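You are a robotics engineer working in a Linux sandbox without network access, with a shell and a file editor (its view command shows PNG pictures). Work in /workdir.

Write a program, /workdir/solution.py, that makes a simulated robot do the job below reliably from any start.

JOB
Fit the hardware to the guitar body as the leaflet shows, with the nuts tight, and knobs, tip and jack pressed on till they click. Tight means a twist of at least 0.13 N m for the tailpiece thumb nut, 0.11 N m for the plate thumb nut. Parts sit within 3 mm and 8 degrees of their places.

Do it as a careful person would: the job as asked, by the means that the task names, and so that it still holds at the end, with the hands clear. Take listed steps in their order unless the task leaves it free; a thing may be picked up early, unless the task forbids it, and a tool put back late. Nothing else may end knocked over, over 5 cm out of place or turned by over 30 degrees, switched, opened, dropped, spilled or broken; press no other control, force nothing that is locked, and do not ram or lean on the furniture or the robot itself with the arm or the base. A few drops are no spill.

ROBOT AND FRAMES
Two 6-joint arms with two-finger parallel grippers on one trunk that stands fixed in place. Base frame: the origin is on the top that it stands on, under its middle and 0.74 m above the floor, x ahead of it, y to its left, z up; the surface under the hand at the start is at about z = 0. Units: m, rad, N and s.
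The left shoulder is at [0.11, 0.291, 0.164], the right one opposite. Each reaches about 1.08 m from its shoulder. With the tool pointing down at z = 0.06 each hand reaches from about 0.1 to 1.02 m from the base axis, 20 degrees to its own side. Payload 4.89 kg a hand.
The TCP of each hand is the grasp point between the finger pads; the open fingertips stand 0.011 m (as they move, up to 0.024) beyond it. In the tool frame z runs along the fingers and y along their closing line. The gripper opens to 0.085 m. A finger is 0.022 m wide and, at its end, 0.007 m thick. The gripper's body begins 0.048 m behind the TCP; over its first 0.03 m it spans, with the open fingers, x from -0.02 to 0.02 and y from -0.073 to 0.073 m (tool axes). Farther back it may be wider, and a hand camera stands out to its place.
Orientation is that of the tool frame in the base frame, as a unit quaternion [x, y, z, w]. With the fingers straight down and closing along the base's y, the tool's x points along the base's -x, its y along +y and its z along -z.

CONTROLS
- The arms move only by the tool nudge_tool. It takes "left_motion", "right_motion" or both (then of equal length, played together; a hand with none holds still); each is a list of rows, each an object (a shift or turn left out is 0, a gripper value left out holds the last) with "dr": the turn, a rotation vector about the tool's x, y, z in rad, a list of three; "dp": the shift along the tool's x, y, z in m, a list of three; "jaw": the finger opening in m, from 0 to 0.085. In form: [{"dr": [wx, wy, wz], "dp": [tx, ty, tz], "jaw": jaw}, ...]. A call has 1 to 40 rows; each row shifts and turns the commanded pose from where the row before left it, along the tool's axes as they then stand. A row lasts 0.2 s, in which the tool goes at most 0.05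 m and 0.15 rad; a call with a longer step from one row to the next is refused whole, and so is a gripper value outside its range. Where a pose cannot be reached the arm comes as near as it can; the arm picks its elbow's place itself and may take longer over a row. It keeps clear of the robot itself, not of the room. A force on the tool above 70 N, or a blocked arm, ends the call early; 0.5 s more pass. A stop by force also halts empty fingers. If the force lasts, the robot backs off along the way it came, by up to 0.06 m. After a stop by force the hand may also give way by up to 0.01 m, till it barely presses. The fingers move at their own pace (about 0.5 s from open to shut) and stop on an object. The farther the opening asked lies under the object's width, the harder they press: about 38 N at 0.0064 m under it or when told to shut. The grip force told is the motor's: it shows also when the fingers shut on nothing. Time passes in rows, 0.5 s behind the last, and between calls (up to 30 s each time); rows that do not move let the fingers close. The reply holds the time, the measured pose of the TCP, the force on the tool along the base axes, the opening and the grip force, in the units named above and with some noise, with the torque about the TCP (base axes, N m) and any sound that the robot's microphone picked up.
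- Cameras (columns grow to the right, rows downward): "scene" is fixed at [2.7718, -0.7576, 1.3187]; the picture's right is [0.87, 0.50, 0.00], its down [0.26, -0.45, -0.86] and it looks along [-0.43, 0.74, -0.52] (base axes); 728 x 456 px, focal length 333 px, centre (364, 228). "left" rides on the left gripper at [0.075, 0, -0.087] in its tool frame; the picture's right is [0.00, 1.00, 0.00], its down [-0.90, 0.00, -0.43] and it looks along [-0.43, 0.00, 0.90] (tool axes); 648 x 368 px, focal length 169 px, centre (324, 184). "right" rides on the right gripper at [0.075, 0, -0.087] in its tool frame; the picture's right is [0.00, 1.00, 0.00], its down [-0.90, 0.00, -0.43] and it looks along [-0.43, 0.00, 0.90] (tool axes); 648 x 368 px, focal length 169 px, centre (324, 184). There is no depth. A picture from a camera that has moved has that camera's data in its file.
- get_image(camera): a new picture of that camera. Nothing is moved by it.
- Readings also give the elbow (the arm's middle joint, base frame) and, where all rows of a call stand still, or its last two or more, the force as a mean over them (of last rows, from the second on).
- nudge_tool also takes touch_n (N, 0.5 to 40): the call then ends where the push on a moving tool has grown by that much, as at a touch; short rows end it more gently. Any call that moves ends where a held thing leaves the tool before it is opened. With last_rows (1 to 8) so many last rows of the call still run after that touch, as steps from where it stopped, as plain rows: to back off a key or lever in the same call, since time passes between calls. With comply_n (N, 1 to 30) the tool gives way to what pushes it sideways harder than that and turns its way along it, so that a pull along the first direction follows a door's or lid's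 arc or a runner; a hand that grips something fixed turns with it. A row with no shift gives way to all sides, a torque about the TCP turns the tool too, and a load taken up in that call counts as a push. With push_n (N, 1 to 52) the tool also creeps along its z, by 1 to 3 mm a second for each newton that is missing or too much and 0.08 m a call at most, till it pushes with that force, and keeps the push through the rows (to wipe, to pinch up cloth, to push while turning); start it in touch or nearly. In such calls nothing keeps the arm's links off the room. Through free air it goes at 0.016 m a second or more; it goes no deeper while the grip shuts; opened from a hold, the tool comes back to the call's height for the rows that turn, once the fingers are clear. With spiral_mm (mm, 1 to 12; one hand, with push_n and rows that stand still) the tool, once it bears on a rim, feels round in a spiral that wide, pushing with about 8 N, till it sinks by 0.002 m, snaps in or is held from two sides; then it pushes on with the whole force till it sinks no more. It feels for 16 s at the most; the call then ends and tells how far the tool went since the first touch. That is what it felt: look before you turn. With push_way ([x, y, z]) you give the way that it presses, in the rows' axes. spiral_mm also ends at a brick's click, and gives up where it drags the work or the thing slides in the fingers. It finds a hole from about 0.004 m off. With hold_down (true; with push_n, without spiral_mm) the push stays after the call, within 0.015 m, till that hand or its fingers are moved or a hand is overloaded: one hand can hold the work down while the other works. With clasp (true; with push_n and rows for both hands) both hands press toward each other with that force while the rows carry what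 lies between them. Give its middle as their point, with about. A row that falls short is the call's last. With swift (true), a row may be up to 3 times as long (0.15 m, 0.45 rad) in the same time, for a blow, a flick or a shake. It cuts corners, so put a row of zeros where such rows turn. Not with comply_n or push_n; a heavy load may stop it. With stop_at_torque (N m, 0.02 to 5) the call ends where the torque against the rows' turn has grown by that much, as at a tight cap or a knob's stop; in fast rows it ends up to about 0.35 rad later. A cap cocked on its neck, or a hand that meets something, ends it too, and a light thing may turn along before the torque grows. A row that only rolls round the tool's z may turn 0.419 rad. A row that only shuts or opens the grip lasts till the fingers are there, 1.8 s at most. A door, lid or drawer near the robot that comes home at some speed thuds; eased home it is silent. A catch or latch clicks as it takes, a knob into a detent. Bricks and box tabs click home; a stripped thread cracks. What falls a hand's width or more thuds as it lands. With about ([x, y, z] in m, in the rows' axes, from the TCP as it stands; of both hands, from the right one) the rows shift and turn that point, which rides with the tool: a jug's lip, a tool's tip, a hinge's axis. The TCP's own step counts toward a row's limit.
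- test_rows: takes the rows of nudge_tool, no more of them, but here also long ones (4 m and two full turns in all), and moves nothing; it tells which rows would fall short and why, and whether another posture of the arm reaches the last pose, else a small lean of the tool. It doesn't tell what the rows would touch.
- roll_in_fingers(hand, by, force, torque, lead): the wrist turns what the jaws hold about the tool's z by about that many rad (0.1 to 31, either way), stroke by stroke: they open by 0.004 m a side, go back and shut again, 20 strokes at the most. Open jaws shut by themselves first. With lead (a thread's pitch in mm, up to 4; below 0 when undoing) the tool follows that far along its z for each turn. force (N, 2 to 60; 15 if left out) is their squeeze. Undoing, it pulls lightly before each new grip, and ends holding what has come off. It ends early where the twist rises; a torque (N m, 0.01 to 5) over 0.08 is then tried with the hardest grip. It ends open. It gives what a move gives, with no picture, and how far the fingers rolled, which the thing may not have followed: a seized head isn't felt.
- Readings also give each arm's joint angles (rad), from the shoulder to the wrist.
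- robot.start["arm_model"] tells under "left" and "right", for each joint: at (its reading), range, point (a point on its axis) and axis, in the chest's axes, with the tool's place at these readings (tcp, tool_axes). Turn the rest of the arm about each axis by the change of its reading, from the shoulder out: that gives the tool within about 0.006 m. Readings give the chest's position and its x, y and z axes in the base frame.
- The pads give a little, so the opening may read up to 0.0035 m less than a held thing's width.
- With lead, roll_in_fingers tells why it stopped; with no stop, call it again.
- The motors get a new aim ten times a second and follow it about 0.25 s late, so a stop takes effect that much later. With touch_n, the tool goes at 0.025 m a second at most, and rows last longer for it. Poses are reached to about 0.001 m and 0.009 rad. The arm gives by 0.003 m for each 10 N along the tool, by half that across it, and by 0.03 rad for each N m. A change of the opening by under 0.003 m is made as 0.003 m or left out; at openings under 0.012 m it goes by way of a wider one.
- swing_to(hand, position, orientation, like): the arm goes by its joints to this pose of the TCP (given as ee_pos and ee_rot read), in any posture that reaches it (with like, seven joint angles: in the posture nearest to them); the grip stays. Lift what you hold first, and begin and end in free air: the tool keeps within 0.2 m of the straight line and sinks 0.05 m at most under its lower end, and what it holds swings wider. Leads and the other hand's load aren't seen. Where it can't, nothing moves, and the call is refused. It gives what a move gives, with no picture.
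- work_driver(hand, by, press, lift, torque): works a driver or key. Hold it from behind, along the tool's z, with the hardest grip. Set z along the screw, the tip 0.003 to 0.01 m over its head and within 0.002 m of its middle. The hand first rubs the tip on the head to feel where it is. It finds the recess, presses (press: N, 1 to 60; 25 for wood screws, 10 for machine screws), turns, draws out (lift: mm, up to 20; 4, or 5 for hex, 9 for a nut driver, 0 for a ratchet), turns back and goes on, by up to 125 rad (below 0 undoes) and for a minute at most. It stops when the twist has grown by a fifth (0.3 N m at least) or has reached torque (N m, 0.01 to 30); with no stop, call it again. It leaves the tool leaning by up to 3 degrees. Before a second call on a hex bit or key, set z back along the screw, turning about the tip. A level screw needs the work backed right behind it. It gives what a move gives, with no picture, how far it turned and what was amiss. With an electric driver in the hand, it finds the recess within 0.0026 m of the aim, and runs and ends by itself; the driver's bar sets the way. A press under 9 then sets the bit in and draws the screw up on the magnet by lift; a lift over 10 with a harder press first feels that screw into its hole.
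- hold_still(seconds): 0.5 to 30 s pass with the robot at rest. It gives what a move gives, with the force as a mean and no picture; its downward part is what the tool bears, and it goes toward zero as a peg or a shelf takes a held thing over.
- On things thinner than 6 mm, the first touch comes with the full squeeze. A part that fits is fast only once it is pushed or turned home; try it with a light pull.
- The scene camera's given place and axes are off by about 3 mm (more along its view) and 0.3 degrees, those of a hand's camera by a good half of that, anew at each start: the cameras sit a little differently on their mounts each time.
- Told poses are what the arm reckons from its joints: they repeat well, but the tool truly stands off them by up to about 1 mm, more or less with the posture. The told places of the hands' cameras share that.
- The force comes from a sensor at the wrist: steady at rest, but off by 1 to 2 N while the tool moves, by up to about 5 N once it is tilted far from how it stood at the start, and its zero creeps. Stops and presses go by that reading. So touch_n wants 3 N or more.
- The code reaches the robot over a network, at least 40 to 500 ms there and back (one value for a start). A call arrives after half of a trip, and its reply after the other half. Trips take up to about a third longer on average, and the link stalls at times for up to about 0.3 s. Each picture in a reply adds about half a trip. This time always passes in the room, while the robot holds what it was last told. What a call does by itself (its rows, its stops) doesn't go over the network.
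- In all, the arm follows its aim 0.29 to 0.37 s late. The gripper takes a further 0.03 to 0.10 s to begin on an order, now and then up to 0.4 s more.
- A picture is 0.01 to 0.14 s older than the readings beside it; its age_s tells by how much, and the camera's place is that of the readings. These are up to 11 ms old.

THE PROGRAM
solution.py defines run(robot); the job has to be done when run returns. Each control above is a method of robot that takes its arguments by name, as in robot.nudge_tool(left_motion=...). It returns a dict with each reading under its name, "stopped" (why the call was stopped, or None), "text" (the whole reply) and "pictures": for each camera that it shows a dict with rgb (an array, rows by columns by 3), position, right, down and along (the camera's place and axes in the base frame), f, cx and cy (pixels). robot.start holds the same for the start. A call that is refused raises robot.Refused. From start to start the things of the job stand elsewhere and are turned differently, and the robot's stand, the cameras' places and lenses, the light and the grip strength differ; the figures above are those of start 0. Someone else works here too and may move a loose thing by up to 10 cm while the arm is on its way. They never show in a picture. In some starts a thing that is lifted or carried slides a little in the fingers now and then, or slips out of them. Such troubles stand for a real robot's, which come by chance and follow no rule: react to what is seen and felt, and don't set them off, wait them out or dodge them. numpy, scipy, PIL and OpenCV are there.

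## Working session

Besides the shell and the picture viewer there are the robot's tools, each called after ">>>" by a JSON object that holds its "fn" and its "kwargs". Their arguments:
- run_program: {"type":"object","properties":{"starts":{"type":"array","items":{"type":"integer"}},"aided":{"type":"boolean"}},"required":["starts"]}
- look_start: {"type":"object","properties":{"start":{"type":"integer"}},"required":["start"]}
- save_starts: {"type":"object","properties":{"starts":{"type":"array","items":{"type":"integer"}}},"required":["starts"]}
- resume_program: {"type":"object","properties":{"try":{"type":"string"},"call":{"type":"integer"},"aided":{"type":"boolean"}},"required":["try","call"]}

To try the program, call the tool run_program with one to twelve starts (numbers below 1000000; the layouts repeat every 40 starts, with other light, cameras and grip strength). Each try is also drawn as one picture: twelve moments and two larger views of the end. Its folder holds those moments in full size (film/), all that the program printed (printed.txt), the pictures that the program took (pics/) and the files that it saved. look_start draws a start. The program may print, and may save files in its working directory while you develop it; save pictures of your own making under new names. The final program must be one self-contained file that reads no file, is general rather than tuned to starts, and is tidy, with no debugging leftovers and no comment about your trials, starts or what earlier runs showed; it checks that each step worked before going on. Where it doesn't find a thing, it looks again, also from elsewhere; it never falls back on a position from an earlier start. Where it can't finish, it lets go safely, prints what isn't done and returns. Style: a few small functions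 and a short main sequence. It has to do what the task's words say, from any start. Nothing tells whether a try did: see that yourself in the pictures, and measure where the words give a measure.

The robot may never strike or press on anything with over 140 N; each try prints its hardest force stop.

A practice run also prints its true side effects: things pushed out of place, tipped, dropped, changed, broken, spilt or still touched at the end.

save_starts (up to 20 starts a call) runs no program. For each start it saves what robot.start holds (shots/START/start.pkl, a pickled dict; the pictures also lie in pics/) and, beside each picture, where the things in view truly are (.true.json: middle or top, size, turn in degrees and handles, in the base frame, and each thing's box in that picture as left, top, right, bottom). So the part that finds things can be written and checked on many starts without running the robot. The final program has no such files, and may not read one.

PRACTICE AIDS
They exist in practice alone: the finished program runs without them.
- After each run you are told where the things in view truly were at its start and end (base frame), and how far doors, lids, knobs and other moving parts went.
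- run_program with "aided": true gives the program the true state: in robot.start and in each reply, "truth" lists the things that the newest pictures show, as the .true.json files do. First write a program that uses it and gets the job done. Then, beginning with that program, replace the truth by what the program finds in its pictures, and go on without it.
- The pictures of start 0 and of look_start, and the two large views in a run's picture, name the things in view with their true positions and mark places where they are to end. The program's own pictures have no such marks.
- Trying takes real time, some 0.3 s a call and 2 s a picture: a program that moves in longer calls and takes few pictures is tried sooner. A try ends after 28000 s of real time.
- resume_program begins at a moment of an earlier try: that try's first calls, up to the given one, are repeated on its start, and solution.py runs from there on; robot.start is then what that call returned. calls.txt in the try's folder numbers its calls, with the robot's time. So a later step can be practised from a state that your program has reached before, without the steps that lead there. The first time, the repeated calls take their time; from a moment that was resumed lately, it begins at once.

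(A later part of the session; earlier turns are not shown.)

```bash
cd /workdir; cat src/e_bench.py src/f_find.py
```

```text
# ---------------------------------------------------------------- the bench

TRAVEL_Z = 0.12
REST = {'left': pointing_down([0.47, 0.44, 0.62]), 'right': pointing_down([0.45, -0.7, 0.4], -0.5)}
TAIL_STAGE, NECK_STAGE = level(mm(172, 5, 0)), level(mm(-75, 88, 0))      # bare spots on the body to lay a part on
ASIDE = level([0.19, 0.02, 0])      # where the leaflet leaves the left arm free
LEAFLET_GRIP = LEAFLET_FACE @ Pose([0.015, -0.11, -0.002], np.column_stack([-Y, -Z, X]))


def above(point, z, yaw=0.0):
    """The tool pose that puts the camera over a point."""
    return pointing_down([*point[:2], z], yaw) @ Pose(-CAMERA[0] * X)


def can_reach(arm, pose, leaflet):
    balls = arm.balls(pose)
    return balls is not None and gap_to_leaflet(balls, leaflet) > 0.008


class Bench:
    """The two arms, and what is known about the things on the bench."""

    def __init__(self, robot):
        self.left, self.right = Arm(robot, 'left'), Arm(robot, 'right')
        self.body = self.leaflet = self.leaflet_home = None
        self.surveys, self.emptied, self.misses = {}, [], []
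        self.note([])

    def note(self, fitted):
        self.fitted, self.outline, self.relief = fitted, body_outline(fitted), body_relief(fitted)

    def ground(self, points):
        """The height of the body and its fitted parts under some points; 0 beside it."""
        cells = np.clip(np.round((self.body.inv() @ points) / MM).astype(int) + 300, 0, 599)
        return self.relief[cells[..., 0], cells[..., 1]]

    def floors(self, point):
        """The heights at which a part may lie near a point."""
        heights, counts = np.unique(self.ground(grid(point, 0.03, 0.03, 3 * MM)), return_counts=True)
        floors = heights[counts > 12]
        return np.append(floors, BOARD_TOP) if floors[0] == 0 else floors

    def travel(self, arm, goal, jaw=None):
        """Up, across and down to a pose, once the other arm is out of the way."""
        if goal is not REST[arm.side]:
            self.rest(self.right if arm is self.left else self.left)
        way = [goal]
        if np.linalg.norm((goal.p - arm.pose.p)[:2]) > 0.01 or np.linalg.norm(goal.R - arm.pose.R) > 0.15:
            way = [pose.at_height(TRAVEL_Z) for pose in (arm.pose, goal) if pose.p[2] < TRAVEL_Z - 0.01] + way
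        arm.go(*way, jaw=jaw)

    def rest(self, arm):
        if np.linalg.norm(arm.pose.p - REST[arm.side].p) > 0.02:
            self.travel(arm, REST[arm.side])

    def view(self, arm, pose):
        self.travel(arm, pose, jaw=None if arm.holding else OPEN)
        return arm.look()

    def choose(self, arm, options):
        """The first list of poses that the arm can take, with the leaflet slid out of its way."""
        places = [ASIDE] if arm is self.left else [self.leaflet, ASIDE + 0.1 * Y, ASIDE + 0.25 * Y]
        for place in places:
            if not arm.holding and any(all(can_reach(arm, pose, place) for pose in poses) for poses in options):
                self.slide_leaflet(place)
            for poses in options:
                if all(can_reach(arm, pose, self.leaflet) for pose in poses):
                    return poses
        raise Trouble(f'a place is out of reach of the {arm.side} arm')

    def find_leaflet(self):
        """Looks till the leaflet is seen from straight ahead."""
        y = self.leaflet.p[1] if self.leaflet else 0.22
        for other_y in (0.35, 0.1, 0.28, 0.16, 0.05):
            y = max(y, 0.06)
            seen = spot_leaflet(self.view(self.left, Pose([0.42, y, 0.4], rot(0.45 * Y) @ DOWN)))
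            if seen and abs(seen.p[1] - y) < 0.08:
                self.leaflet, self.leaflet_home = seen, self.leaflet_home or seen
                return
            y = seen.p[1] if seen else other_y
        raise Trouble('the leaflet was not found')

    def slide_leaflet(self, goal):
        arm, back = self.left, Pose(-0.07 * Z)
        for _ in range(6):
            if np.linalg.norm(self.leaflet.p - goal.p) < 0.02 and abs(self.leaflet.yaw - goal.yaw) < 0.1:
                return
            self.find_leaflet()
            grip, put = self.leaflet @ LEAFLET_GRIP, goal @ LEAFLET_GRIP
            arm.go(pointing_down(grip.p + [0.08, 0, 0.13], np.pi / 2), grip @ back, jaw=0.06)
            arm.go(grip, step=0.02)
            arm.jaw(0)
            if arm.opening > 1.5 * MM:
                put = put + (arm.pose.p - grip.p)
                arm.follow([arm.pose + 5 * MM * Z, put + 5 * MM * Z, put + 2 * MM * Z], step=0.016)
                self.leaflet = (arm.pose @ LEAFLET_GRIP.inv()).at_height(0)
            arm.jaw(0.06)
            arm.go(arm.pose @ back, pointing_down(arm.pose.p + [0.08, 0, 0.13], np.pi / 2))
            self.find_leaflet()
        raise Trouble('the leaflet could not be slid')

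    def find_body(self):
        for x, y in ((0.6, 0.24), (0.55, 0.36), (0.55, 0.12)):
            view = self.view(self.left, pointing_down([x, y, 0.36]))
            seen = spot_body(view, self.outline)
            if seen:
                self.body = seen
                return view
        raise Trouble('the guitar body was not found')

    def match_body(self, view):
        return match([view], blueness, lambda eye: self.outline, self.body, SLIDE, (5, 3, 2, 2), 12)[:2]

    def track_body(self):
        """Measures the body's pose anew: it gives a little under a push, and someone may move it."""
        for _ in range(3):
            poses = [[above(self.body @ mm(40, 20, 0), BODY_TOP + z, self.body.yaw - np.pi / 2)] for z in (0.09, 0.13)]
            pose, share = self.match_body(self.view(self.left, *self.choose(self.left, poses)))
            if share > 0.6:
                self.body = pose
                return
            self.find_body()
        raise Trouble('the guitar body could not be measured')

    def feel(self, point, yaw, forces=()):
        """Touches down on a point with shut fingers, and presses with each of the forces till a snap is heard.
        Returns how much higher it lay than was thought."""
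        arm = self.left
        goal, = self.choose(arm, [[pointing_down(point + finger_tips(0) * Z, a)] for a in sorted(wrap(yaw + np.array([0, np.pi])), key=abs)])
        self.travel(arm, goal + 0.025 * Z, jaw=0)
        arm.touch(goal, 4 * MM)
        for force in forces:
            if not arm.fastened:
                arm.push(force, 8)
        height = arm.pose.p[2] - goal.p[2]
        arm.rise()
        return height

    def calibrate(self):
        """Works out the left arm's zero of height from a touch, and its camera's seat from views of the body."""
        arm = self.left
        for _ in range(3):
            arm.balance *= white_balance(self.find_body())
            off = self.feel(self.body @ TAIL_STAGE.p, 0)
            arm.zero += off * (abs(off) < 3.5 * MM)
            views = [self.view(arm, pointing_down(self.body @ mm(u, v, z), self.body.yaw + np.radians(turn)))
                     for u, v, z, turn in ((30, 10, 100, -90), (30, 30, 60, -180), (30, 40, 100, -45),
                                           (0, 30, 60, 0), (30, 60, 60, 50), (30, 20, 50, -90))]
            body, share, mount = match(views, blueness, lambda eye: self.outline, self.body, SLIDE, (7, 4, 2, 2), 12,
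                                       (0.002, 0.002, 0.003, 0.004, 0.004, 0.004))
            if share > 0.8 and abs(off) < 3.5 * MM:
                self.body, arm.mount = body, arm.mount @ mount
                return
        raise Trouble('the camera could not be calibrated')

    def prepare(self):
        for arm in (self.right, self.left):
            arm.go(arm.pose.at_height(0.42), jaw=OPEN)
            arm.elbow_up()
            arm.go(REST[arm.side])
        self.find_leaflet()
        self.slide_leaflet(ASIDE)
        self.calibrate()
        self.right.balance = white_balance(self.view(self.right, pointing_down([0.6, self.body.p[1] - 0.2, 0.36])))


# ---------------------------------------------------------------- finding a part

LOOK_Z = {'left': 0.09, 'right': 0.13}
SURVEY_Z = {'left': 0.16, 'right': 0.2}


def near(point, others, distance=0.014):
    return sum(np.linalg.norm((point - other)[:2]) < distance for other in others)


def arm_for(bench, point):
    left = point[1] > bench.body.p[1] - 0.2 and can_reach(bench.left, pointing_down([point[0] + 0.01, point[1], 0.04]), ASIDE)
    return bench.left if left or point[1] > bench.body.p[1] + 0.1 else bench.right


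def look_height(bench, arm, point):
    return max(LOOK_Z[arm.side], 0.125 * (bench.floors(point).max() > BOARD_TOP))


def is_loose(bench, part, pose):
    """Whether a part could lie at a pose: neither within the body or a fitted part, nor in the air."""
    inside = part.edges(pose.R, 0.25 * pose.R[2]).moved(pose).inside()
    ground = bench.ground(inside)
    return np.median(inside[:, 2] - ground) > 3.5 * MM and part.foot(pose) < ground.max() + 0.022


def survey(bench, centre, xs, ys):
    """Views from above, on a grid round a centre."""
    arm, views = arm_for(bench, centre), []
    z = SURVEY_Z[arm.side] + BODY_TOP * (min(bench.floors(centre)) > 0 and arm is bench.left)
    for x, y in [(x, y) for row, y in enumerate(ys) for x in xs[::(-1) ** row]]:
        with suppress(Trouble):
            views.append(bench.view(arm, *bench.choose(arm, [[above(centre + [x, y, 0], z, yaw)] for yaw in (0, 1.5, -1.5)])))
    return views


def sightings(bench, part, views, centre, half, emptied=()):
    """Rough poses of what looks like the part in an area, the likeliest first."""
    floors = [0, BOARD_TOP] + [CAVITY_FLOOR, BODY_TOP, BODY_TOP + 0.012] * int(abs(centre[1] - bench.body.p[1]) < 0.33)
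    known, poses = list(emptied), []
    for _, pose in spot(part, views, centre, half, floors)[:200] if views else []:
        if not near(pose.p, known) and is_loose(bench, part, pose):
            known.append(pose.p)
            poses.append(pose)
    return poses[:10 if part is JACK else 5]


def round_about(bench, part, last):
    """Rough poses at and round the place where a part was last."""
    yield last
    bench.track_body()
    yield from sightings(bench, part, survey(bench, last.p, (-0.05, 0.05), (-0.06, 0.06)), last.p, (0.14, 0.16))


def candidates(bench, part, last):
    """Groups of rough poses at which to look for a part: where it was last, where its kind is laid out, everywhere."""
    home, away = (-0.38, 0.35) if part in (CREAM_PICKUP, BLACK_PICKUP, RING, TAILPIECE, BRIDGE) else (0.35, -0.38)
    if last:
        yield round_about(bench, part, last)
    if home in bench.surveys:
        yield sightings(bench, part, *bench.surveys[home], (0.29, 0.21), bench.emptied)
    for side in (home, 0, 1.5 * home, away):
        if side != home:
            bench.track_body()
        centre = np.array([0.56, bench.body.p[1] + side, 0])
        bench.surveys[side] = survey(bench, centre, (-0.18, -0.02, 0.14), (-0.075, 0.075)), centre
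        yield sightings(bench, part, *bench.surveys[side], (0.29, 0.21))


def view_pair(bench, arm, point, yaw, shift):
    """Two views from either side of a point, with the pictures' long side along yaw if the arm can reach that."""
    yaws = [a for turn in (2, 1, 3, 0) for a in sorted(wrap(yaw + turn * np.pi / 4 + np.array([0, np.pi])), key=abs)]
    options = [[above(point, look_height(bench, arm, point), a) @ Pose(0.01 * X + side * shift) for side in (1, -1)] for a in yaws]
    return [bench.view(arm, pose) for pose in bench.choose(arm, options)]


def best_loose(bench, part, views, rough):
    """The best score and pose of a loose part near a rough pose; where grasps keep failing, it counts for less."""
    floors = bench.floors(rough.p)
    own = min(part.foot(rough), floors.max() + 0.015)
    floors = np.append(floors, own) if abs(floors - own).min() > 3 * MM else floors
    for score, pose in recognise(part, views, rough.p, floors):
        if is_loose(bench, part, pose):
            return score / (1 + (near(pose.p, [grip.p for grip in bench.misses], part.size[0] / 2 + 0.01) > 4)), pose
    return 0, None


def inspect(bench, part, rough):
    """Looks closely at a place. Returns the score and pose of the part that lies there."""
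    arm, score, pose = arm_for(bench, rough.p), 0, None
    with suppress(Trouble):
        views = view_pair(bench, arm, rough.p, np.pi / 2 if part.round else rough.yaw, mm(25, 50, 0))
        score, pose = best_loose(bench, part, views, rough)
        if score > 0.2 and part.round and abs(pose.R[2, 2]) < 0.7:
            views += view_pair(bench, arm, pose.p, np.arctan2(pose.R[1, 2], pose.R[0, 2]), mm(0, 110, 0))
            score, pose = best_loose(bench, part, views, pose)
    return score, pose


def find(bench, part, last):
    """The pose of a loose part of this kind, or None. A doubtful sighting is taken only if there is no better."""
    best = 0.22, None
    for group in candidates(bench, part, last):
        for rough in group:
            best = max(best, inspect(bench, part, rough), key=lambda result: result[0])
            if best[0] > 0.52:
                break
        if best[0] > 0.36:
            break
    return best[1]


def floor_under(bench, part, pose):
    return min(bench.floors(pose.p), key=lambda z: abs(pose.p[2] - part.under(np.eye(3)) - z))


def measure(bench, part, pose):
    """The exact pose of a part that stands on the level, and the view from straight above that gave it."""
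    pose = part.standing(pose, floor_under(bench, part, pose))
    yaws = [0, 1, -1] if part.round else sorted(wrap(pose.yaw + np.array([1, -1]) * np.pi / 2), key=abs)
    options = [[above(pose.p, look_height(bench, bench.left, pose.p), yaw)] for yaw in yaws]
    view = bench.view(bench.left, *bench.choose(bench.left, options))
    score, pose = fit(part, [view], pose)
    if score < 0.3:
        raise Trouble(f'the {part.name} is no longer where it was seen')
    return pose, view


def clear_yaws(part, pose, view):
    """Directions in which to take a round part, those with the barest ground for the fingers first."""
    yaws = np.radians(np.arange(-90, 90, 15))
    finger = grid([0, part.size[1] / 2 + 0.013, 0], 0.013, 0.008, 0.002).reshape(-1, 3)
    ground = np.array([view.plan(view.colours, level(pose.p, yaw) @ np.vstack([finger, -finger])) for yaw in yaws])
    odd = np.linalg.norm((ground - np.nanmedian(ground, axis=(0, 1))) * [1, 2, 2], axis=2)
    return yaws[np.argsort(np.nan_to_num(np.clip(odd - 0.4, 0, 0.5)).mean(axis=1) + 0.003 * abs(yaws))]
```

```bash
cd /workdir; cat src/g_hold.py src/h_fit.py
```

```text
# ---------------------------------------------------------------- handling a part

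class Grip(Pose):
    """A tool pose at which the fingers reach down by depth from a point of a frame, on either side of a width."""

    def __init__(self, frame, top, depth, width, lean=0.0):
        pose = frame @ Pose(top - depth * Z, rot(-lean * Y) @ DOWN) @ Pose(-finger_tips(width) * Z)
        super().__init__(pose.p, pose.R)
        self.depth, self.width = depth, width


def plain_grip(part, frame):
    return Grip(frame, part.top * Z, part.depth, part.size[1])


def footing(part, pose):
    """Frames that lie square with a part, with z up and x along it."""
    if not part.round:
        turn, yaws = max((pose.R @ rot(quarter * np.pi / 2 * X) for quarter in range(4)), key=lambda R: R[2, 2]), (0, 180)
    elif abs(pose.R[2, 2]) > 0.7:
        turn, yaws = np.eye(3), (0, 30, -30, 60, -60, 90)
    else:
        across = unit(np.cross(Z, pose.R[:, 2]))
        turn, yaws = np.column_stack([pose.R[:, 2], across, np.cross(pose.R[:, 2], across)]), (0, 180, 90, -90)
    return [Pose(pose.p, turn @ rot(np.radians(yaw) * Z)) for yaw in yaws]


def blocked(bench, grip, gap):
    """How deep fingers that come down with this gap on either side would sink into the body or its fitted parts."""
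    section = mm((1, 0), (4, 0), (7, 0)).tolist() + (mm((5, 0), (8.5, 0), (16, 25), (28, 43)) + [gap, 0]).tolist()
    points = grip @ [[x, side * (grip.width / 2 + out), finger_tips(grip.width) - up]
                     for x in np.linspace(-0.012, 0.012, 7) for side in (-1, 1) for out, up in section]
    return max(0, (bench.ground(points) - points[:, 2]).max())


def hindrance(bench, grip):
    """0 for a free grip; more if it is blocked, or has failed before."""
    missed = near(grip.p, [miss.p for miss in bench.misses if abs(miss.R[:, 1] @ grip.R[:, 1]) > 0.9], 5 * MM)
    return 2 * missed + min(int(2 * blocked(bench, grip, 2.5 * MM) / (grip.depth - 2.5 * MM)), 5)


def relaying(bench, arm, part, pose):
    """Pairs of tool poses that take a part and lay it on a stage, those that turn it towards upright first.

    A round part is taken with the hand leaning a little and put down with the hand almost level. A long one is taken
    by its upper edge and put down on its lower edge, past the point at which it topples.
    """
    at_tail = arm is bench.left and not near(pose.p, [bench.body @ TAIL_STAGE.p], 0.04)
    turning, plain = [], []
    for frame in footing(part, pose):
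        held = frame.inv() @ pose
        corners, up = held @ part.corners, held.R[:, 2]
        high, (length, width, height) = corners.max(axis=0), np.ptp(corners, axis=0)
        top = high - [length / 2, width / 2, 0]

        def laid(grip, stage, turn):
            return [grip, bench.body @ stage @ Pose(-(corners @ turn[2]).min() * Z, turn) @ frame.inv() @ grip]

        spans = [(0, width)] + [(side * 0.0215, 0.007) for side in (-1, 1) if part is RING and up[2] > 0.7]
        for (y, span), x in product(spans, (0, -0.35 * length, 0.35 * length)):
            grip = Grip(frame, top + [x, y, 0], part.depth if up[2] > 0.7 else min(height - 2 * MM, 0.02), span)
            plain.append(laid(grip, TAIL_STAGE if at_tail else NECK_STAGE, rot((at_tail and not part.round) * -np.pi / 2 * Z)))
        if arm is bench.right or up[2] > 0.7:
            continue
        if not part.round:
            turns = [rot(np.radians(55) * Y) @ rot(side * np.pi / 2 * Z) for side in (-1, 1)]
            grip = Grip(frame, top, (4 if height < 0.02 else 7) * MM, width)
            turning += [laid(grip, TAIL_STAGE, turn) for turn in turns if turn[2] @ up > -0.7 or part.reversible]
        elif abs(up[1]) < 0.7 and (up[0] < 0.7 or part.reversible):
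            grip = Grip(frame, high - [12 * MM, width / 2, 0], height - 4 * MM, width, np.radians(15))
            turning += [laid(grip, TAIL_STAGE, rot(yaw * Z) @ rot(np.pi / 2 * Y)) for yaw in np.radians([-10, -25, -40])]
    options = (sorted(turning, key=lambda poses: abs(arm.wrist_turn(poses[1])) > 1.6)
               + sorted(plain, key=lambda poses: max(abs(arm.wrist_turn(p)) for p in poses) > 2))
    return sorted(options, key=lambda poses: hindrance(bench, poses[0]))


def close_on(bench, arm, grip):
    """Feels down round a part and closes the fingers on it."""
    gap = min((7 * MM if grip.width > 0.03 else 5 * MM, 2.5 * MM), key=lambda gap: blocked(bench, grip, gap) // MM)
    bench.travel(arm, grip @ Pose(-(0.028 + blocked(bench, grip, gap)) * Z), jaw=grip.width + 2 * gap)
    if arm.touch(grip, 0, way=grip.R[:, 2]) < grip.depth - 2.5 * MM:
        arm.jaw(grip.width - 9 * MM)
    if not arm.holding or not -3.5 * MM < arm.opening - grip.width < 2.5 * MM:
        give_up(bench, arm, grip, 'the fingers did not close on a part')


def give_up(bench, arm, grip, why):
    bench.misses.append(grip)
    release(arm)
    raise Trouble(why)


def pick_up(bench, arm, grip, pose):
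    """Lifts a part, unless it is stuck. Returns the tool's pose as it took hold."""
    close_on(bench, arm, grip)
    taken = arm.pose
    arm.follow([arm.aim + 0.016 * Z], step=4 * MM, touch_n=12)
    if arm.stopped and arm.holding:
        arm.go(taken)
    if arm.pose.p[2] < taken.p[2] + 5 * MM or not arm.holding:
        give_up(bench, arm, grip, 'a part did not come up with the fingers')
    bench.emptied.append(pose.p)
    bench.left.fastened = False
    return taken


def release(arm):
    if arm.holding:
        arm.jaw(arm.opening + 0.008)
    arm.rise()


def put_down(bench, arm, goal):
    """Lowers a part till it touches, and lets it go; from a hand that leans sideways it is left to topple."""
    bench.travel(arm, goal + 0.025 * Z)
    arm.touch(goal, 0.05)
    if abs(goal.R[2, 1]) > 0.7:
        arm.go(arm.aim + 1.2 * MM * Z, jaw=arm.opening + 3.5 * MM)
        arm.go(arm.aim + unit(goal.R[:, 2] * [-1, -1, 0]) * 0.03, step=3 * MM, jaw=arm.opening)
    release(arm)


def relay(bench, part, pose):
    """Moves a part to a stage, upright or nearer to upright than it was. Returns where it should lie now."""
    arm = arm_for(bench, pose.p)
    take, put = bench.choose(arm, relaying(bench, arm, part, pose))
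    pick_up(bench, arm, take, pose)
    put_down(bench, arm, put)
    pose = put @ take.inv() @ pose
    return pose.at_height(BODY_TOP + part.under(pose.R))


def let_go(bench):
    """Lays down whatever a hand still holds, and returns its place."""
    for arm, stage in ((bench.left, TAIL_STAGE @ level(0 * Z, -np.pi / 2)), (bench.right, NECK_STAGE)):
        if arm.holding:
            arm.rise()
            if arm is bench.left:
                bench.track_body()
            place = bench.body @ stage
            put_down(bench, arm, pointing_down(place.p + 0.045 * Z, place.yaw))
            return place + 0.01 * Z


# ---------------------------------------------------------------- fitting

def stands_ready(bench, part, pose):
    """Whether the left hand can fit a part from where it is."""
    upright = part.standing(pose, floor_under(bench, part, pose))
    return (arm_for(bench, pose.p) is bench.left and abs(pose.p[2] - upright.p[2]) < 5 * MM
            and pose.R[2, 2] > np.cos(np.radians(7)) and abs(pose.R[2, 0]) < 0.06
            and any(hindrance(bench, plain_grip(part, frame)) == 0 for frame in footing(part, upright)))


def hover(bench, seat, put):
    """Brings the hand over a pose in the body's frame, and sees to it that the body is still where it was."""
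    bench.travel(bench.left, (bench.body @ put).at_height(TRAVEL_Z))
    body, share = bench.match_body(bench.left.look())
    if share < 0.5 or np.linalg.norm(body @ put.p - bench.body @ put.p) > 2 * MM:
        bench.track_body()
        bench.travel(bench.left, (bench.body @ put).at_height(TRAVEL_Z))
    bench.left.settle(bench.body @ put + (seat.rise + 8 * MM) * Z)


def insert(bench, seat, pose):
    """Takes a part that stands upright, lowers it onto its seat and lets it go. Returns where it should lie now."""
    arm, part = bench.left, seat.part
    pose, view = measure(bench, part, pose)
    frames = [level(pose.p, yaw) for yaw in clear_yaws(part, pose, view)] if part.round else footing(part, pose)
    options = [[plain_grip(part, frame), plain_grip(part, bench.body @ seat.landing @ level(0 * Z, turn))] for frame in frames
               for turn in ([frame.yaw - pose.yaw] if part is PLATE else [0, np.pi])]
    options.sort(key=lambda poses: (hindrance(bench, poses[0]), sum(abs(arm.wrist_turn(p)) > 2 for p in poses)))
    take, put = bench.choose(arm, options)
    put = bench.body.inv() @ put @ Pose((take.inv() @ pick_up(bench, arm, take, pose).p) * [1, 0, 1])
    hover(bench, seat, put)
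    put = bench.body @ put
    short = arm.touch(put, 3 * MM)
    on_rim = short > seat.rise - 1.5 * MM
    if on_rim and arm.holding:
        arm.push(10, 3, spiral_mm=3)
        on_rim = not arm.stopped
    elif short > MM and arm.holding:
        arm.touch(put, 3 * MM, force=10)
    if arm.holding and arm.pose.p[2] - put.p[2] > (1.5 * MM if on_rim else 8 * MM):
        raise Trouble(f'the {part.name} did not go onto its seat')
    release(arm)
    return bench.body @ seat.landing


def feel_top(bench, seat, forces=()):
    """How far the part on a seat stands above its home, at the worse of its ends, after presses with these forces."""
    bench.track_body()
    home = bench.body @ seat.home
    return max((bench.feel(home @ [x, 0, seat.part.top], home.yaw, forces) for x in {-seat.probe, seat.probe}), key=abs)


def press(bench, seat, proud):
    """Presses a part harder and harder till it clicks."""
    feel_top(bench, seat, (15, 25, 35, 45, 52))


def screw(bench, seat, proud):
    """Runs a nut down its stud till it is tight, and tries it with a twist."""
    arm = bench.left
    if proud < 1.5 * MM:
        return
    close_on(bench, arm, plain_grip(seat.part, level(bench.body @ seat.home.p + proud * Z)))
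    lowest = arm.pose.p[2] - proud + MM
    for _ in range(6):
        arm.take(arm.robot.roll_in_fingers(hand='left', by=31, torque=0.2, lead=0.8))
        stopped = arm.stopped
        arm.go(pointing_down([*arm.pose.p[:2], max(arm.pose.p[2], lowest)], twist_and_lean(arm.pose.R @ DOWN)[0]))
        if stopped:
            arm.jaw(0)
            arm.nudge([{'dr': [0, 0, 0.05]}] * 6, stop_at_torque=0.15)
            arm.fastened = bool(arm.stopped)
            if arm.fastened:
                break
    release(arm)


class Seat:
    """Where a part goes, from measures in mm in the body's frame.

    Its top ends at the height top. It meets the rim of its seat, goes on freely by rise, and is then fastened over the
    way drive. Its height is felt at the distance probe to either side.
    """

    def __init__(self, part, u, v, yaw, top, rise, drive=0, fasten=None, probe=0):
        self.part, self.fasten = part, fasten
        self.rise, self.drive, self.probe = mm(rise, drive, probe)
        self.home = level(mm(u, v, top) - part.top * Z, np.radians(yaw))
        self.landing = self.home + self.drive * Z


SEATS = [Seat(CREAM_PICKUP, -86, 0, 90, 12.4, 15.6),
         Seat(BLACK_PICKUP, 0, 0, 90, 12.4, 15.6),
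         *(Seat(RING, u, 0, 90, 8.2, 12.4, probe=56) for u in (0, -86)),
         *(Seat(COLLAR, 46, v, 90, 8.2, 21, probe=15) for v in (-37, 37)),
         Seat(TAILPIECE, 96, 0, 90, 16.2, 22.5),
         Seat(BRIDGE, 46, 0, 90, 22, 13),
         *(Seat(TAIL_NUT, 96, v, 90, 27.5, 3.5, 5.7, screw) for v in (-41, 41)),
         Seat(JACK, 151.1, -75.2, 90, 9.4, 6.2, 4.9, press),
         Seat(PLATE, 76, 97, 180, 2.7, 11, probe=91.5),
         *(Seat(PLATE_NUT, u, 97, 0, 12.8, 3.4, 4.8, screw) for u in (0, 152)),
         Seat(TIP, 28, 97, 0, 24.6, 5.5, 5.8, press),
         *(Seat(KNOB, u, 97, 0, 22.6, 11, 1.3, press) for u in (56, 88, 120))]


def make_fast(bench, seat):
    """Feels for the part on its seat, and fastens it if it lies there. Returns whether it is home and fast."""
    proud = feel_top(bench, seat)
    if proud > seat.drive + 1.3 * MM:
        proud = feel_top(bench, seat, [12])
    if seat.fasten and not bench.left.fastened and -1.3 * MM < proud < seat.drive + 1.5 * MM:
        seat.fasten(bench, seat, proud)
        proud = feel_top(bench, seat)
    return abs(proud) < 1.3 * MM and (bench.left.fastened or not seat.fasten)


def fit_part(bench, seat):
    """Finds, fits and checks one part, and goes on from where it is if that fails."""
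    part, last, troubles = seat.part, None, 0
    bench.misses, bench.left.fastened = [], False
    for _ in range(25):
        try:
            if troubles:
                last = let_go(bench) or last
                bench.track_body()
            if last and near(last.p, [bench.body @ seat.home.p]) and make_fast(bench, seat):
                return bench.note(bench.fitted + [seat])
            last = find(bench, part, last)
            if not last:
                break
            last = insert(bench, seat, last) if troubles % 4 < 3 and stands_ready(bench, part, last) else relay(bench, part, last)
            troubles = 0
        except Trouble as trouble:
            print(f'Trying again: {trouble}.')
            last, troubles = trouble.place or last, troubles + 1
    raise Trouble(f'the {part.name} could not be found or fitted')


def check_loose_parts(bench):
    """Feels once more for the parts that nothing holds down, and puts them back if they have been disturbed."""
    for seat in SEATS:
        if seat.part in (CREAM_PICKUP, BLACK_PICKUP, RING, BRIDGE) and not make_fast(bench, seat):
            bench.note([other for other in bench.fitted if other is not seat])
            fit_part(bench, seat)


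def tidy_up(bench):
    let_go(bench)
    if bench.leaflet:
        bench.slide_leaflet(bench.leaflet_home)
    bench.rest(bench.left)
    bench.rest(bench.right)


def run(robot):
    bench = Bench(robot)
    try:
        bench.prepare()
        for seat in SEATS:
            fit_part(bench, seat)
        check_loose_parts(bench)
    except Trouble as trouble:
        print(f'Stopped: {trouble}.')
    try:
        tidy_up(bench)
    except Trouble as trouble:
        print(f'Not tidied up: {trouble}.')
    missing = [seat.part.name for seat in SEATS if seat not in bench.fitted]
    print(f'Not fitted: {", ".join(missing)}.' if missing else 'All parts are fitted and checked.')
```

```bash
cd /workdir; cat dev/tail.py dev/notes.sh dev/t10.py dev/v.py build.py; cat dev/ev.py
```

```text
# ================================================================ development only
import pickle, re, traceback, time, warnings
warnings.simplefilter('ignore')
np.set_printoptions(suppress=True,precision=4,linewidth=220)
def short(t):
    t=t.replace("\n"," ")
    t=re.sub(r'stopped in row (\d+) \(\w+ hand\): the force on the tool changed by as much as was asked.*',r'TOUCH r\1',t)
    t=re.sub(r'stopped in row (\d+) \(\w+ hand\): the force on the tool passed its limit at (\d+) N.*',r'FORCE \2 r\1',t)
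    return t
class Spy:
    def __init__(s,robot):
        s.robot=robot; s.start=robot.start; s.Refused=robot.Refused; s.truth=[]; s.log=open('log.txt','w'); s.n=0; s.t=0; s.events=[]
    def __getattr__(s,name):
        def f(**k):
            r=getattr(s.robot,name)(**k); s.n+=1
            if name=='get_image': s.truth=r.get('truth') or []; print(s.n,'picture',k['camera'],file=s.log)
            else:
                s.t=r['time']; h=k.get('hand') or ('right' if 'right_motion' in k else 'left')
                extra=[l for l in r['text'].split('\n') if l and not l.startswith(('time','left_','right_','chest','left joints','right joints'))]
                R=Rotation.from_quat(r[h+'_ee_rot']).as_matrix(); tw,le=twist_and_lean(R@DOWN)
                opts={a:(round(b,3) if isinstance(b,float) else b) for a,b in k.items() if not a.endswith('motion') and a not in('hand','like','position','orientation')}
                print(s.n,f"t{r['time']:.0f}",name[:5],h[0],(np.array(r[h+'_ee_pos'])*1e3).round(1),f'{np.degrees(tw):.1f}',*([np.degrees(le[:2]).round(1)] if np.abs(le).max()>0.008 else []),'f',np.array(r[h+'_contact_force']),*(['tq',np.array(r[h+'_torque'])] if np.abs(r[h+'_torque']).max()>0.35 or name!='nudge_tool' else []),f"w{r[h+'_width']*1e3:.1f} g{r[h+'_grip_force']:.0f}",opts or '',short(r['stopped'] or ''),[short(e) for e in extra if not e.startswith(('stops so far','stopped in row'))] or '',file=s.log,flush=True)
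            return r
        return f
    def say(s,*a): print('#',s.n,*a,file=s.log,flush=True)
def patch(owner,name,after=None,before=None):
    f=owner[name] if isinstance(owner,dict) else getattr(owner,name)
    def g(*a,**k):
        c=before(*a,**k) if before else None
        try: r=f(*a,**k)
        except Trouble as e:
            if not getattr(e,'told',0): e.told=1; S.say('TROUBLE',e,(arm_place(e) if e.place else ''))
            raise
        if after: after(r,c,*a,**k)
        return r
    owner.__setitem__(name,g) if isinstance(owner,dict) else setattr(owner,name,g)
def arm_place(e): return (e.place.p*1e3).round()
def vs_truth(part,p):
    ts=[t for t in S.truth if t['name']==part.name]
    if not ts or p is None: return ''
    t=min(ts,key=lambda t:np.linalg.norm(p.p-t['centre'])); return f"e{((p.p-t['centre'])*1e3).round()} tt{t['tilt']}"
def tilt(p): return round(np.degrees(np.arccos(np.clip(p.R[2,2],-1,1))))
def on_look(v,c,arm): v.n=S.n; v.info=(S.n+1,arm.side,arm.mount.p,arm.mount.R,arm.balance.copy(),arm.zero)
def on_recognise(r,c,part,views,centre,floors): S.last=(r,floors)
def on_best(r,c,b,part,views,rough):
    sc,p=r; al,floors=S.last
    S.events.append(dict(part=part.name,views=[v.info for v in views],centre=rough.p,floors=floors,score=sc,pose=p and (p.p,p.R),truth=S.truth,body=(b.body.p,b.body.R),fitted=len(b.fitted)))
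    other=p and max([s for s,q in al if q.R[:,2]@p.R[:,2]<0.7 or (part is PLATE and q.R[:,0]@p.R[:,0]<0)],default=0)
    S.say('see',len(S.events)-1,f'{sc:.2f}',*([f'/{other:.2f}',((b.body.inv()@p.p)*1e3).round(),'tilt',tilt(p),np.round(p.why,1) if sc<0.6 else '',vs_truth(part,p)] if p else []))
def on_sight(r,c,b,part,views,centre,half,*a):
    S.sights.append(dict(part=part.name,views=[v.info for v in views],centre=centre,half=half,poses=[(p.p,p.R) for p in r],body=(b.body.p,b.body.R),fitted=len(b.fitted),truth=[t for v in views for t in v.truth if t['name']==part.name]))
    ts=[t for v in views for t in v.truth if t['name']==part.name]
    S.say('sight',len(S.sights)-1,''.join('+' if any(np.linalg.norm((p.p-t['centre'])[:2])<0.02 for t in ts) else '-' for p in r))
def on_track(r,old,bench):
    d=(bench.body.p-old.p)[:2]*1e3
    if np.abs(d).max()>2.0: S.say('body moved',d.round(1),round(np.degrees(bench.body.yaw-old.yaw),2))
def on_match(r,c,b,v):
    if b.left.holding: S.say('check',round(r[1],2),((r[0].p-b.body.p)[:2]*1e3).round(1))
def on_look2(v,c,arm): on_look(v,c,arm); v.truth=S.truth
def dump(*a): pickle.dump(S.events,open('events.pkl','wb')); pickle.dump(S.sights,open('sights.pkl','wb'))
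G=globals()
patch(Arm,'look',on_look2)
patch(Arm,'touch',lambda r,c,arm,goal,*a,**k:S.say('touch',round(r*1e3,1)))
patch(Arm,'push',lambda r,c,arm,f,*a,**k:S.say('spiral' if k else 'push',f,((arm.pose.p-c.p)*1e3).round(1),'found' if k and arm.stopped else ''),lambda arm,*a,**k:arm.pose)
patch(Bench,'track_body',on_track,lambda b:b.body)
patch(Bench,'match_body',on_match)
patch(Bench,'slide_leaflet',lambda r,c,b,g:c is b.leaflet or S.say('leaflet',(c.p[:2]*1e3).round(),'->',(b.leaflet.p[:2]*1e3).round()),lambda b,g:b.leaflet)
patch(Bench,'prepare',lambda r,c,b:S.say('prepared',b.body.p,'zero',round(b.left.zero*1e3,2),'mount',(b.left.mount.p*1e3).round(1)))
patch(G,'recognise',on_recognise)
patch(G,'best_loose',on_best)
patch(G,'sightings',on_sight)
patch(G,'measure',lambda r,c,b,part,pose:S.say('measure',round(r[0].why[0],2)))
patch(G,'pick_up',lambda r,c,b,arm,g,p:S.say('pick',arm.side[0],round(arm.opening*1e3,1),'at',((p.inv()@(g@(finger_tips(g.width)*Z)))*1e3).round()))
patch(G,'relay',lambda r,c,*a:S.say('relaid'))
patch(G,'let_go',lambda r,c,*a:r and S.say('let go'))
patch(G,'insert',lambda r,c,*a:S.say('landed'))
patch(G,'make_fast',lambda r,c,*a:S.say('HOME' if r else 'not home'))
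patch(G,'fit_part',dump,lambda b,seat:S.say('=====',SEATS.index(seat),seat.part.name,f't{S.t:.0f}'))
strict_fit=fit_part
def fit_part(bench,seat):
    try: strict_fit(bench,seat)
    except Trouble as t: print('GAVE UP',t); let_go(bench)
real_run=run
def run(robot):
    global S,print; S=Spy(robot); S.sights=[]; import builtins
    print=lambda *a,**k: None if str(a[0]).startswith('Trying') else builtins.print(*a,**k)
    try: real_run(S)
    except Exception: print(traceback.format_exc()[-700:])
    finally: dump()
#!/bin/bash
# notes.sh run [from_seat] [to_seat]
grep -E "^#|heard|leant|FORCE|left the tool" runs/$1/log.txt | sed -E 's/^([0-9]+) t[0-9]+ nudge ([lr]) (\[[^]]*\]).*left the tool.*/\1 DROP \3/; s/^([0-9]+) t[0-9]+ .*(FORCE [0-9]+).*/\1 \2/; s/^([0-9]+) t[0-9]+ .*(heard[^]]*).*/\1 \2/; s/the left arm did not get there.*left the tool.*/drop/; s/the right arm did not get there.*left the tool.*/drop/; s/^# //; s/  +/ /g; s/\[ /[/g; s/ \]/]/g; s/true tilt/tt/; s/\.( |\])/\1/g' | cut -c1-150 | tr '\n' '|' | sed -E 's/\|[0-9]+ =====/\n=====/g' | awk -v a=${2:--1} -v b=${3:-99} '{n=($1=="=====")?$2:-1; if(n>=a&&n<=b)print}'
from ev import *
class R: start=pickle.load(open('/workdir/shots/0/start.pkl','rb'))
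b=Bench(R); b.body=level([0.57,0.3,BODY_TOP],np.pi/2); b.leaflet=ASIDE; b.note(SEATS)
cv2.imwrite('/workdir/pics/m.png',np.hstack([np.uint8(body_relief(f)/0.075*255)[40:520,120:480] for f in ([],SEATS[:3],SEATS)]))
b.note(SEATS[:3])
print(b.floors(b.body@mm(0,50,0)),b.floors(b.body@mm(300,0,0)))
p=b.body@Pose(mm(-43,20,11),rot(np.pi/2*Z)@rot(0.25*X))
for o in relaying(b,b.left,RING,p)[:5]: print(hindrance(b,o[0]),((p.inv()@o[0].p)*1e3).round(),o[0].width,((b.body.inv()@o[1].p)*1e3).round())
for part,R_ in ((BRIDGE,rot(np.pi/2*X)),(RING,rot(np.pi/2*X)),(KNOB,rot(np.pi/2*X)),(COLLAR,rot(np.pi/2*X)),(JACK,rot(np.pi*X)),(CREAM_PICKUP,rot(np.pi*X)),(KNOB,np.eye(3))):
    p=b.body@Pose(mm(-75,88,0)+part.under(R_)*Z,R_); o=b.choose(b.left,relaying(b,b.left,part,p)); q=o[1]@o[0].inv()@p
    print(part.name,hindrance(b,o[0]),(o[1].R[:,2]).round(2),q.R[:,2].round(2),round((part.foot(q)-BODY_TOP)*1e3,1),stands_ready(b,part,p),is_loose(b,part,p))
# v.py run:event[:k] ...  -> pics/m.png, two views per event
from ev import *
T=[]
for a in sys.argv[1:]:
    run,i,*k=a.split(':'); e=events(run)[int(i)]; part=BY[e['part']]; p=e['pose'] and Pose(*e['pose']); t=true(e)
    for j,v in enumerate(views(run,e)[:2]):
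        T.append(tile(v,t['centre'] if t and np.linalg.norm(t['centre']-e['centre'])<0.06 else e['centre'],float(k[0]) if k else 4 if part.round else 1.6,f"{a} {e['score']:.2f} tt{t and t['tilt']}",part=part,p=p if j else None))
sheet(T)
import glob,sys
src=''.join(open(f).read() for f in sorted(glob.glob('/workdir/src/*.py')))
open('/workdir/sol.py','w').write(src)
if len(sys.argv)>1:
    extra=''.join(open(f).read() for f in sys.argv[2:])
    open('/workdir/solution.py','w').write(src+(open('/workdir/dev/tail.py').read()+extra if sys.argv[1]=='dev' else ''))
import sys; sys.path.insert(0,'/workdir')
import pickle,json,warnings,glob,os; warnings.simplefilter('ignore')
import sol; from sol import *
np.set_printoptions(suppress=True,precision=4,linewidth=220)
BY={v.name:v for v in vars(sol).values() if isinstance(v,Part)}
import functools
@functools.cache
def picmap(run):
    calls=[int(l.split()[0]) for l in open(f'/workdir/runs/{run}/log.txt') if ' picture ' in l and not l.startswith('#') and len(l.split())==3]
    files=sorted((f[:-5] for f in glob.glob(f'/workdir/runs/{run}/pics/*.json') if not os.path.basename(f).startswith('000') and 'true' not in f),key=lambda f:int(os.path.basename(f).split('_')[0]))
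    return dict(zip(calls,files))
def picfile(run,call): return picmap(run)[call]
def view(run,n,side='left',mp=np.zeros(3),mR=np.eye(3),bal=np.ones(3),zero=0):
    b=picfile(run,n-1); d=json.load(open(b+'.json')); d['rgb']=cv2.imread(b+'.png')[...,::-1]
    return View(d,Pose(mp,mR),bal,zero)
def events(run): return pickle.load(open(f'/workdir/runs/{run}/events.pkl','rb'))
def views(run,e): return [view(run,*i) for i in e['views']]
def tile(v,centre,k,txt='',size=(320,200),part=None,p=None,gain=1):
    c=v.pixels(np.array(centre)); w,h=size
    im=cv2.warpAffine(np.clip(v.rgb*gain,0,255).astype(np.uint8),np.float32([[k,0,-k*c[0]+w/2],[0,k,-k*c[1]+h/2]]),size,flags=cv2.INTER_CUBIC)
    if p is not None:
        for q in (v.pixels(part.edges(p.R,p.inv()@v.camera.p).moved(p).points)-c)*k+[w/2,h/2]: cv2.circle(im,tuple(np.round(q).astype(int)),0,(0,255,255),1)
    cv2.putText(im,txt,(2,12),0,0.4,(255,255,0),1); return im
def sheet(tiles,n=4):
    tiles=tiles+[np.zeros_like(tiles[0])]*(-len(tiles)%n)
    cv2.imwrite('/workdir/pics/m.png',np.vstack([np.hstack(tiles[i:i+n]) for i in range(0,len(tiles),n)])[...,::-1])
def true(e):
    ts=[t for t in e['truth'] if t['name']==e['part']]
    return min(ts,key=lambda t:np.linalg.norm((e['centre']-t['centre'])[:2])) if ts else None
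```

```bash
cd /workdir; python3 build.py dev; python3 -c "import solution"
```

```text
(no output)
```

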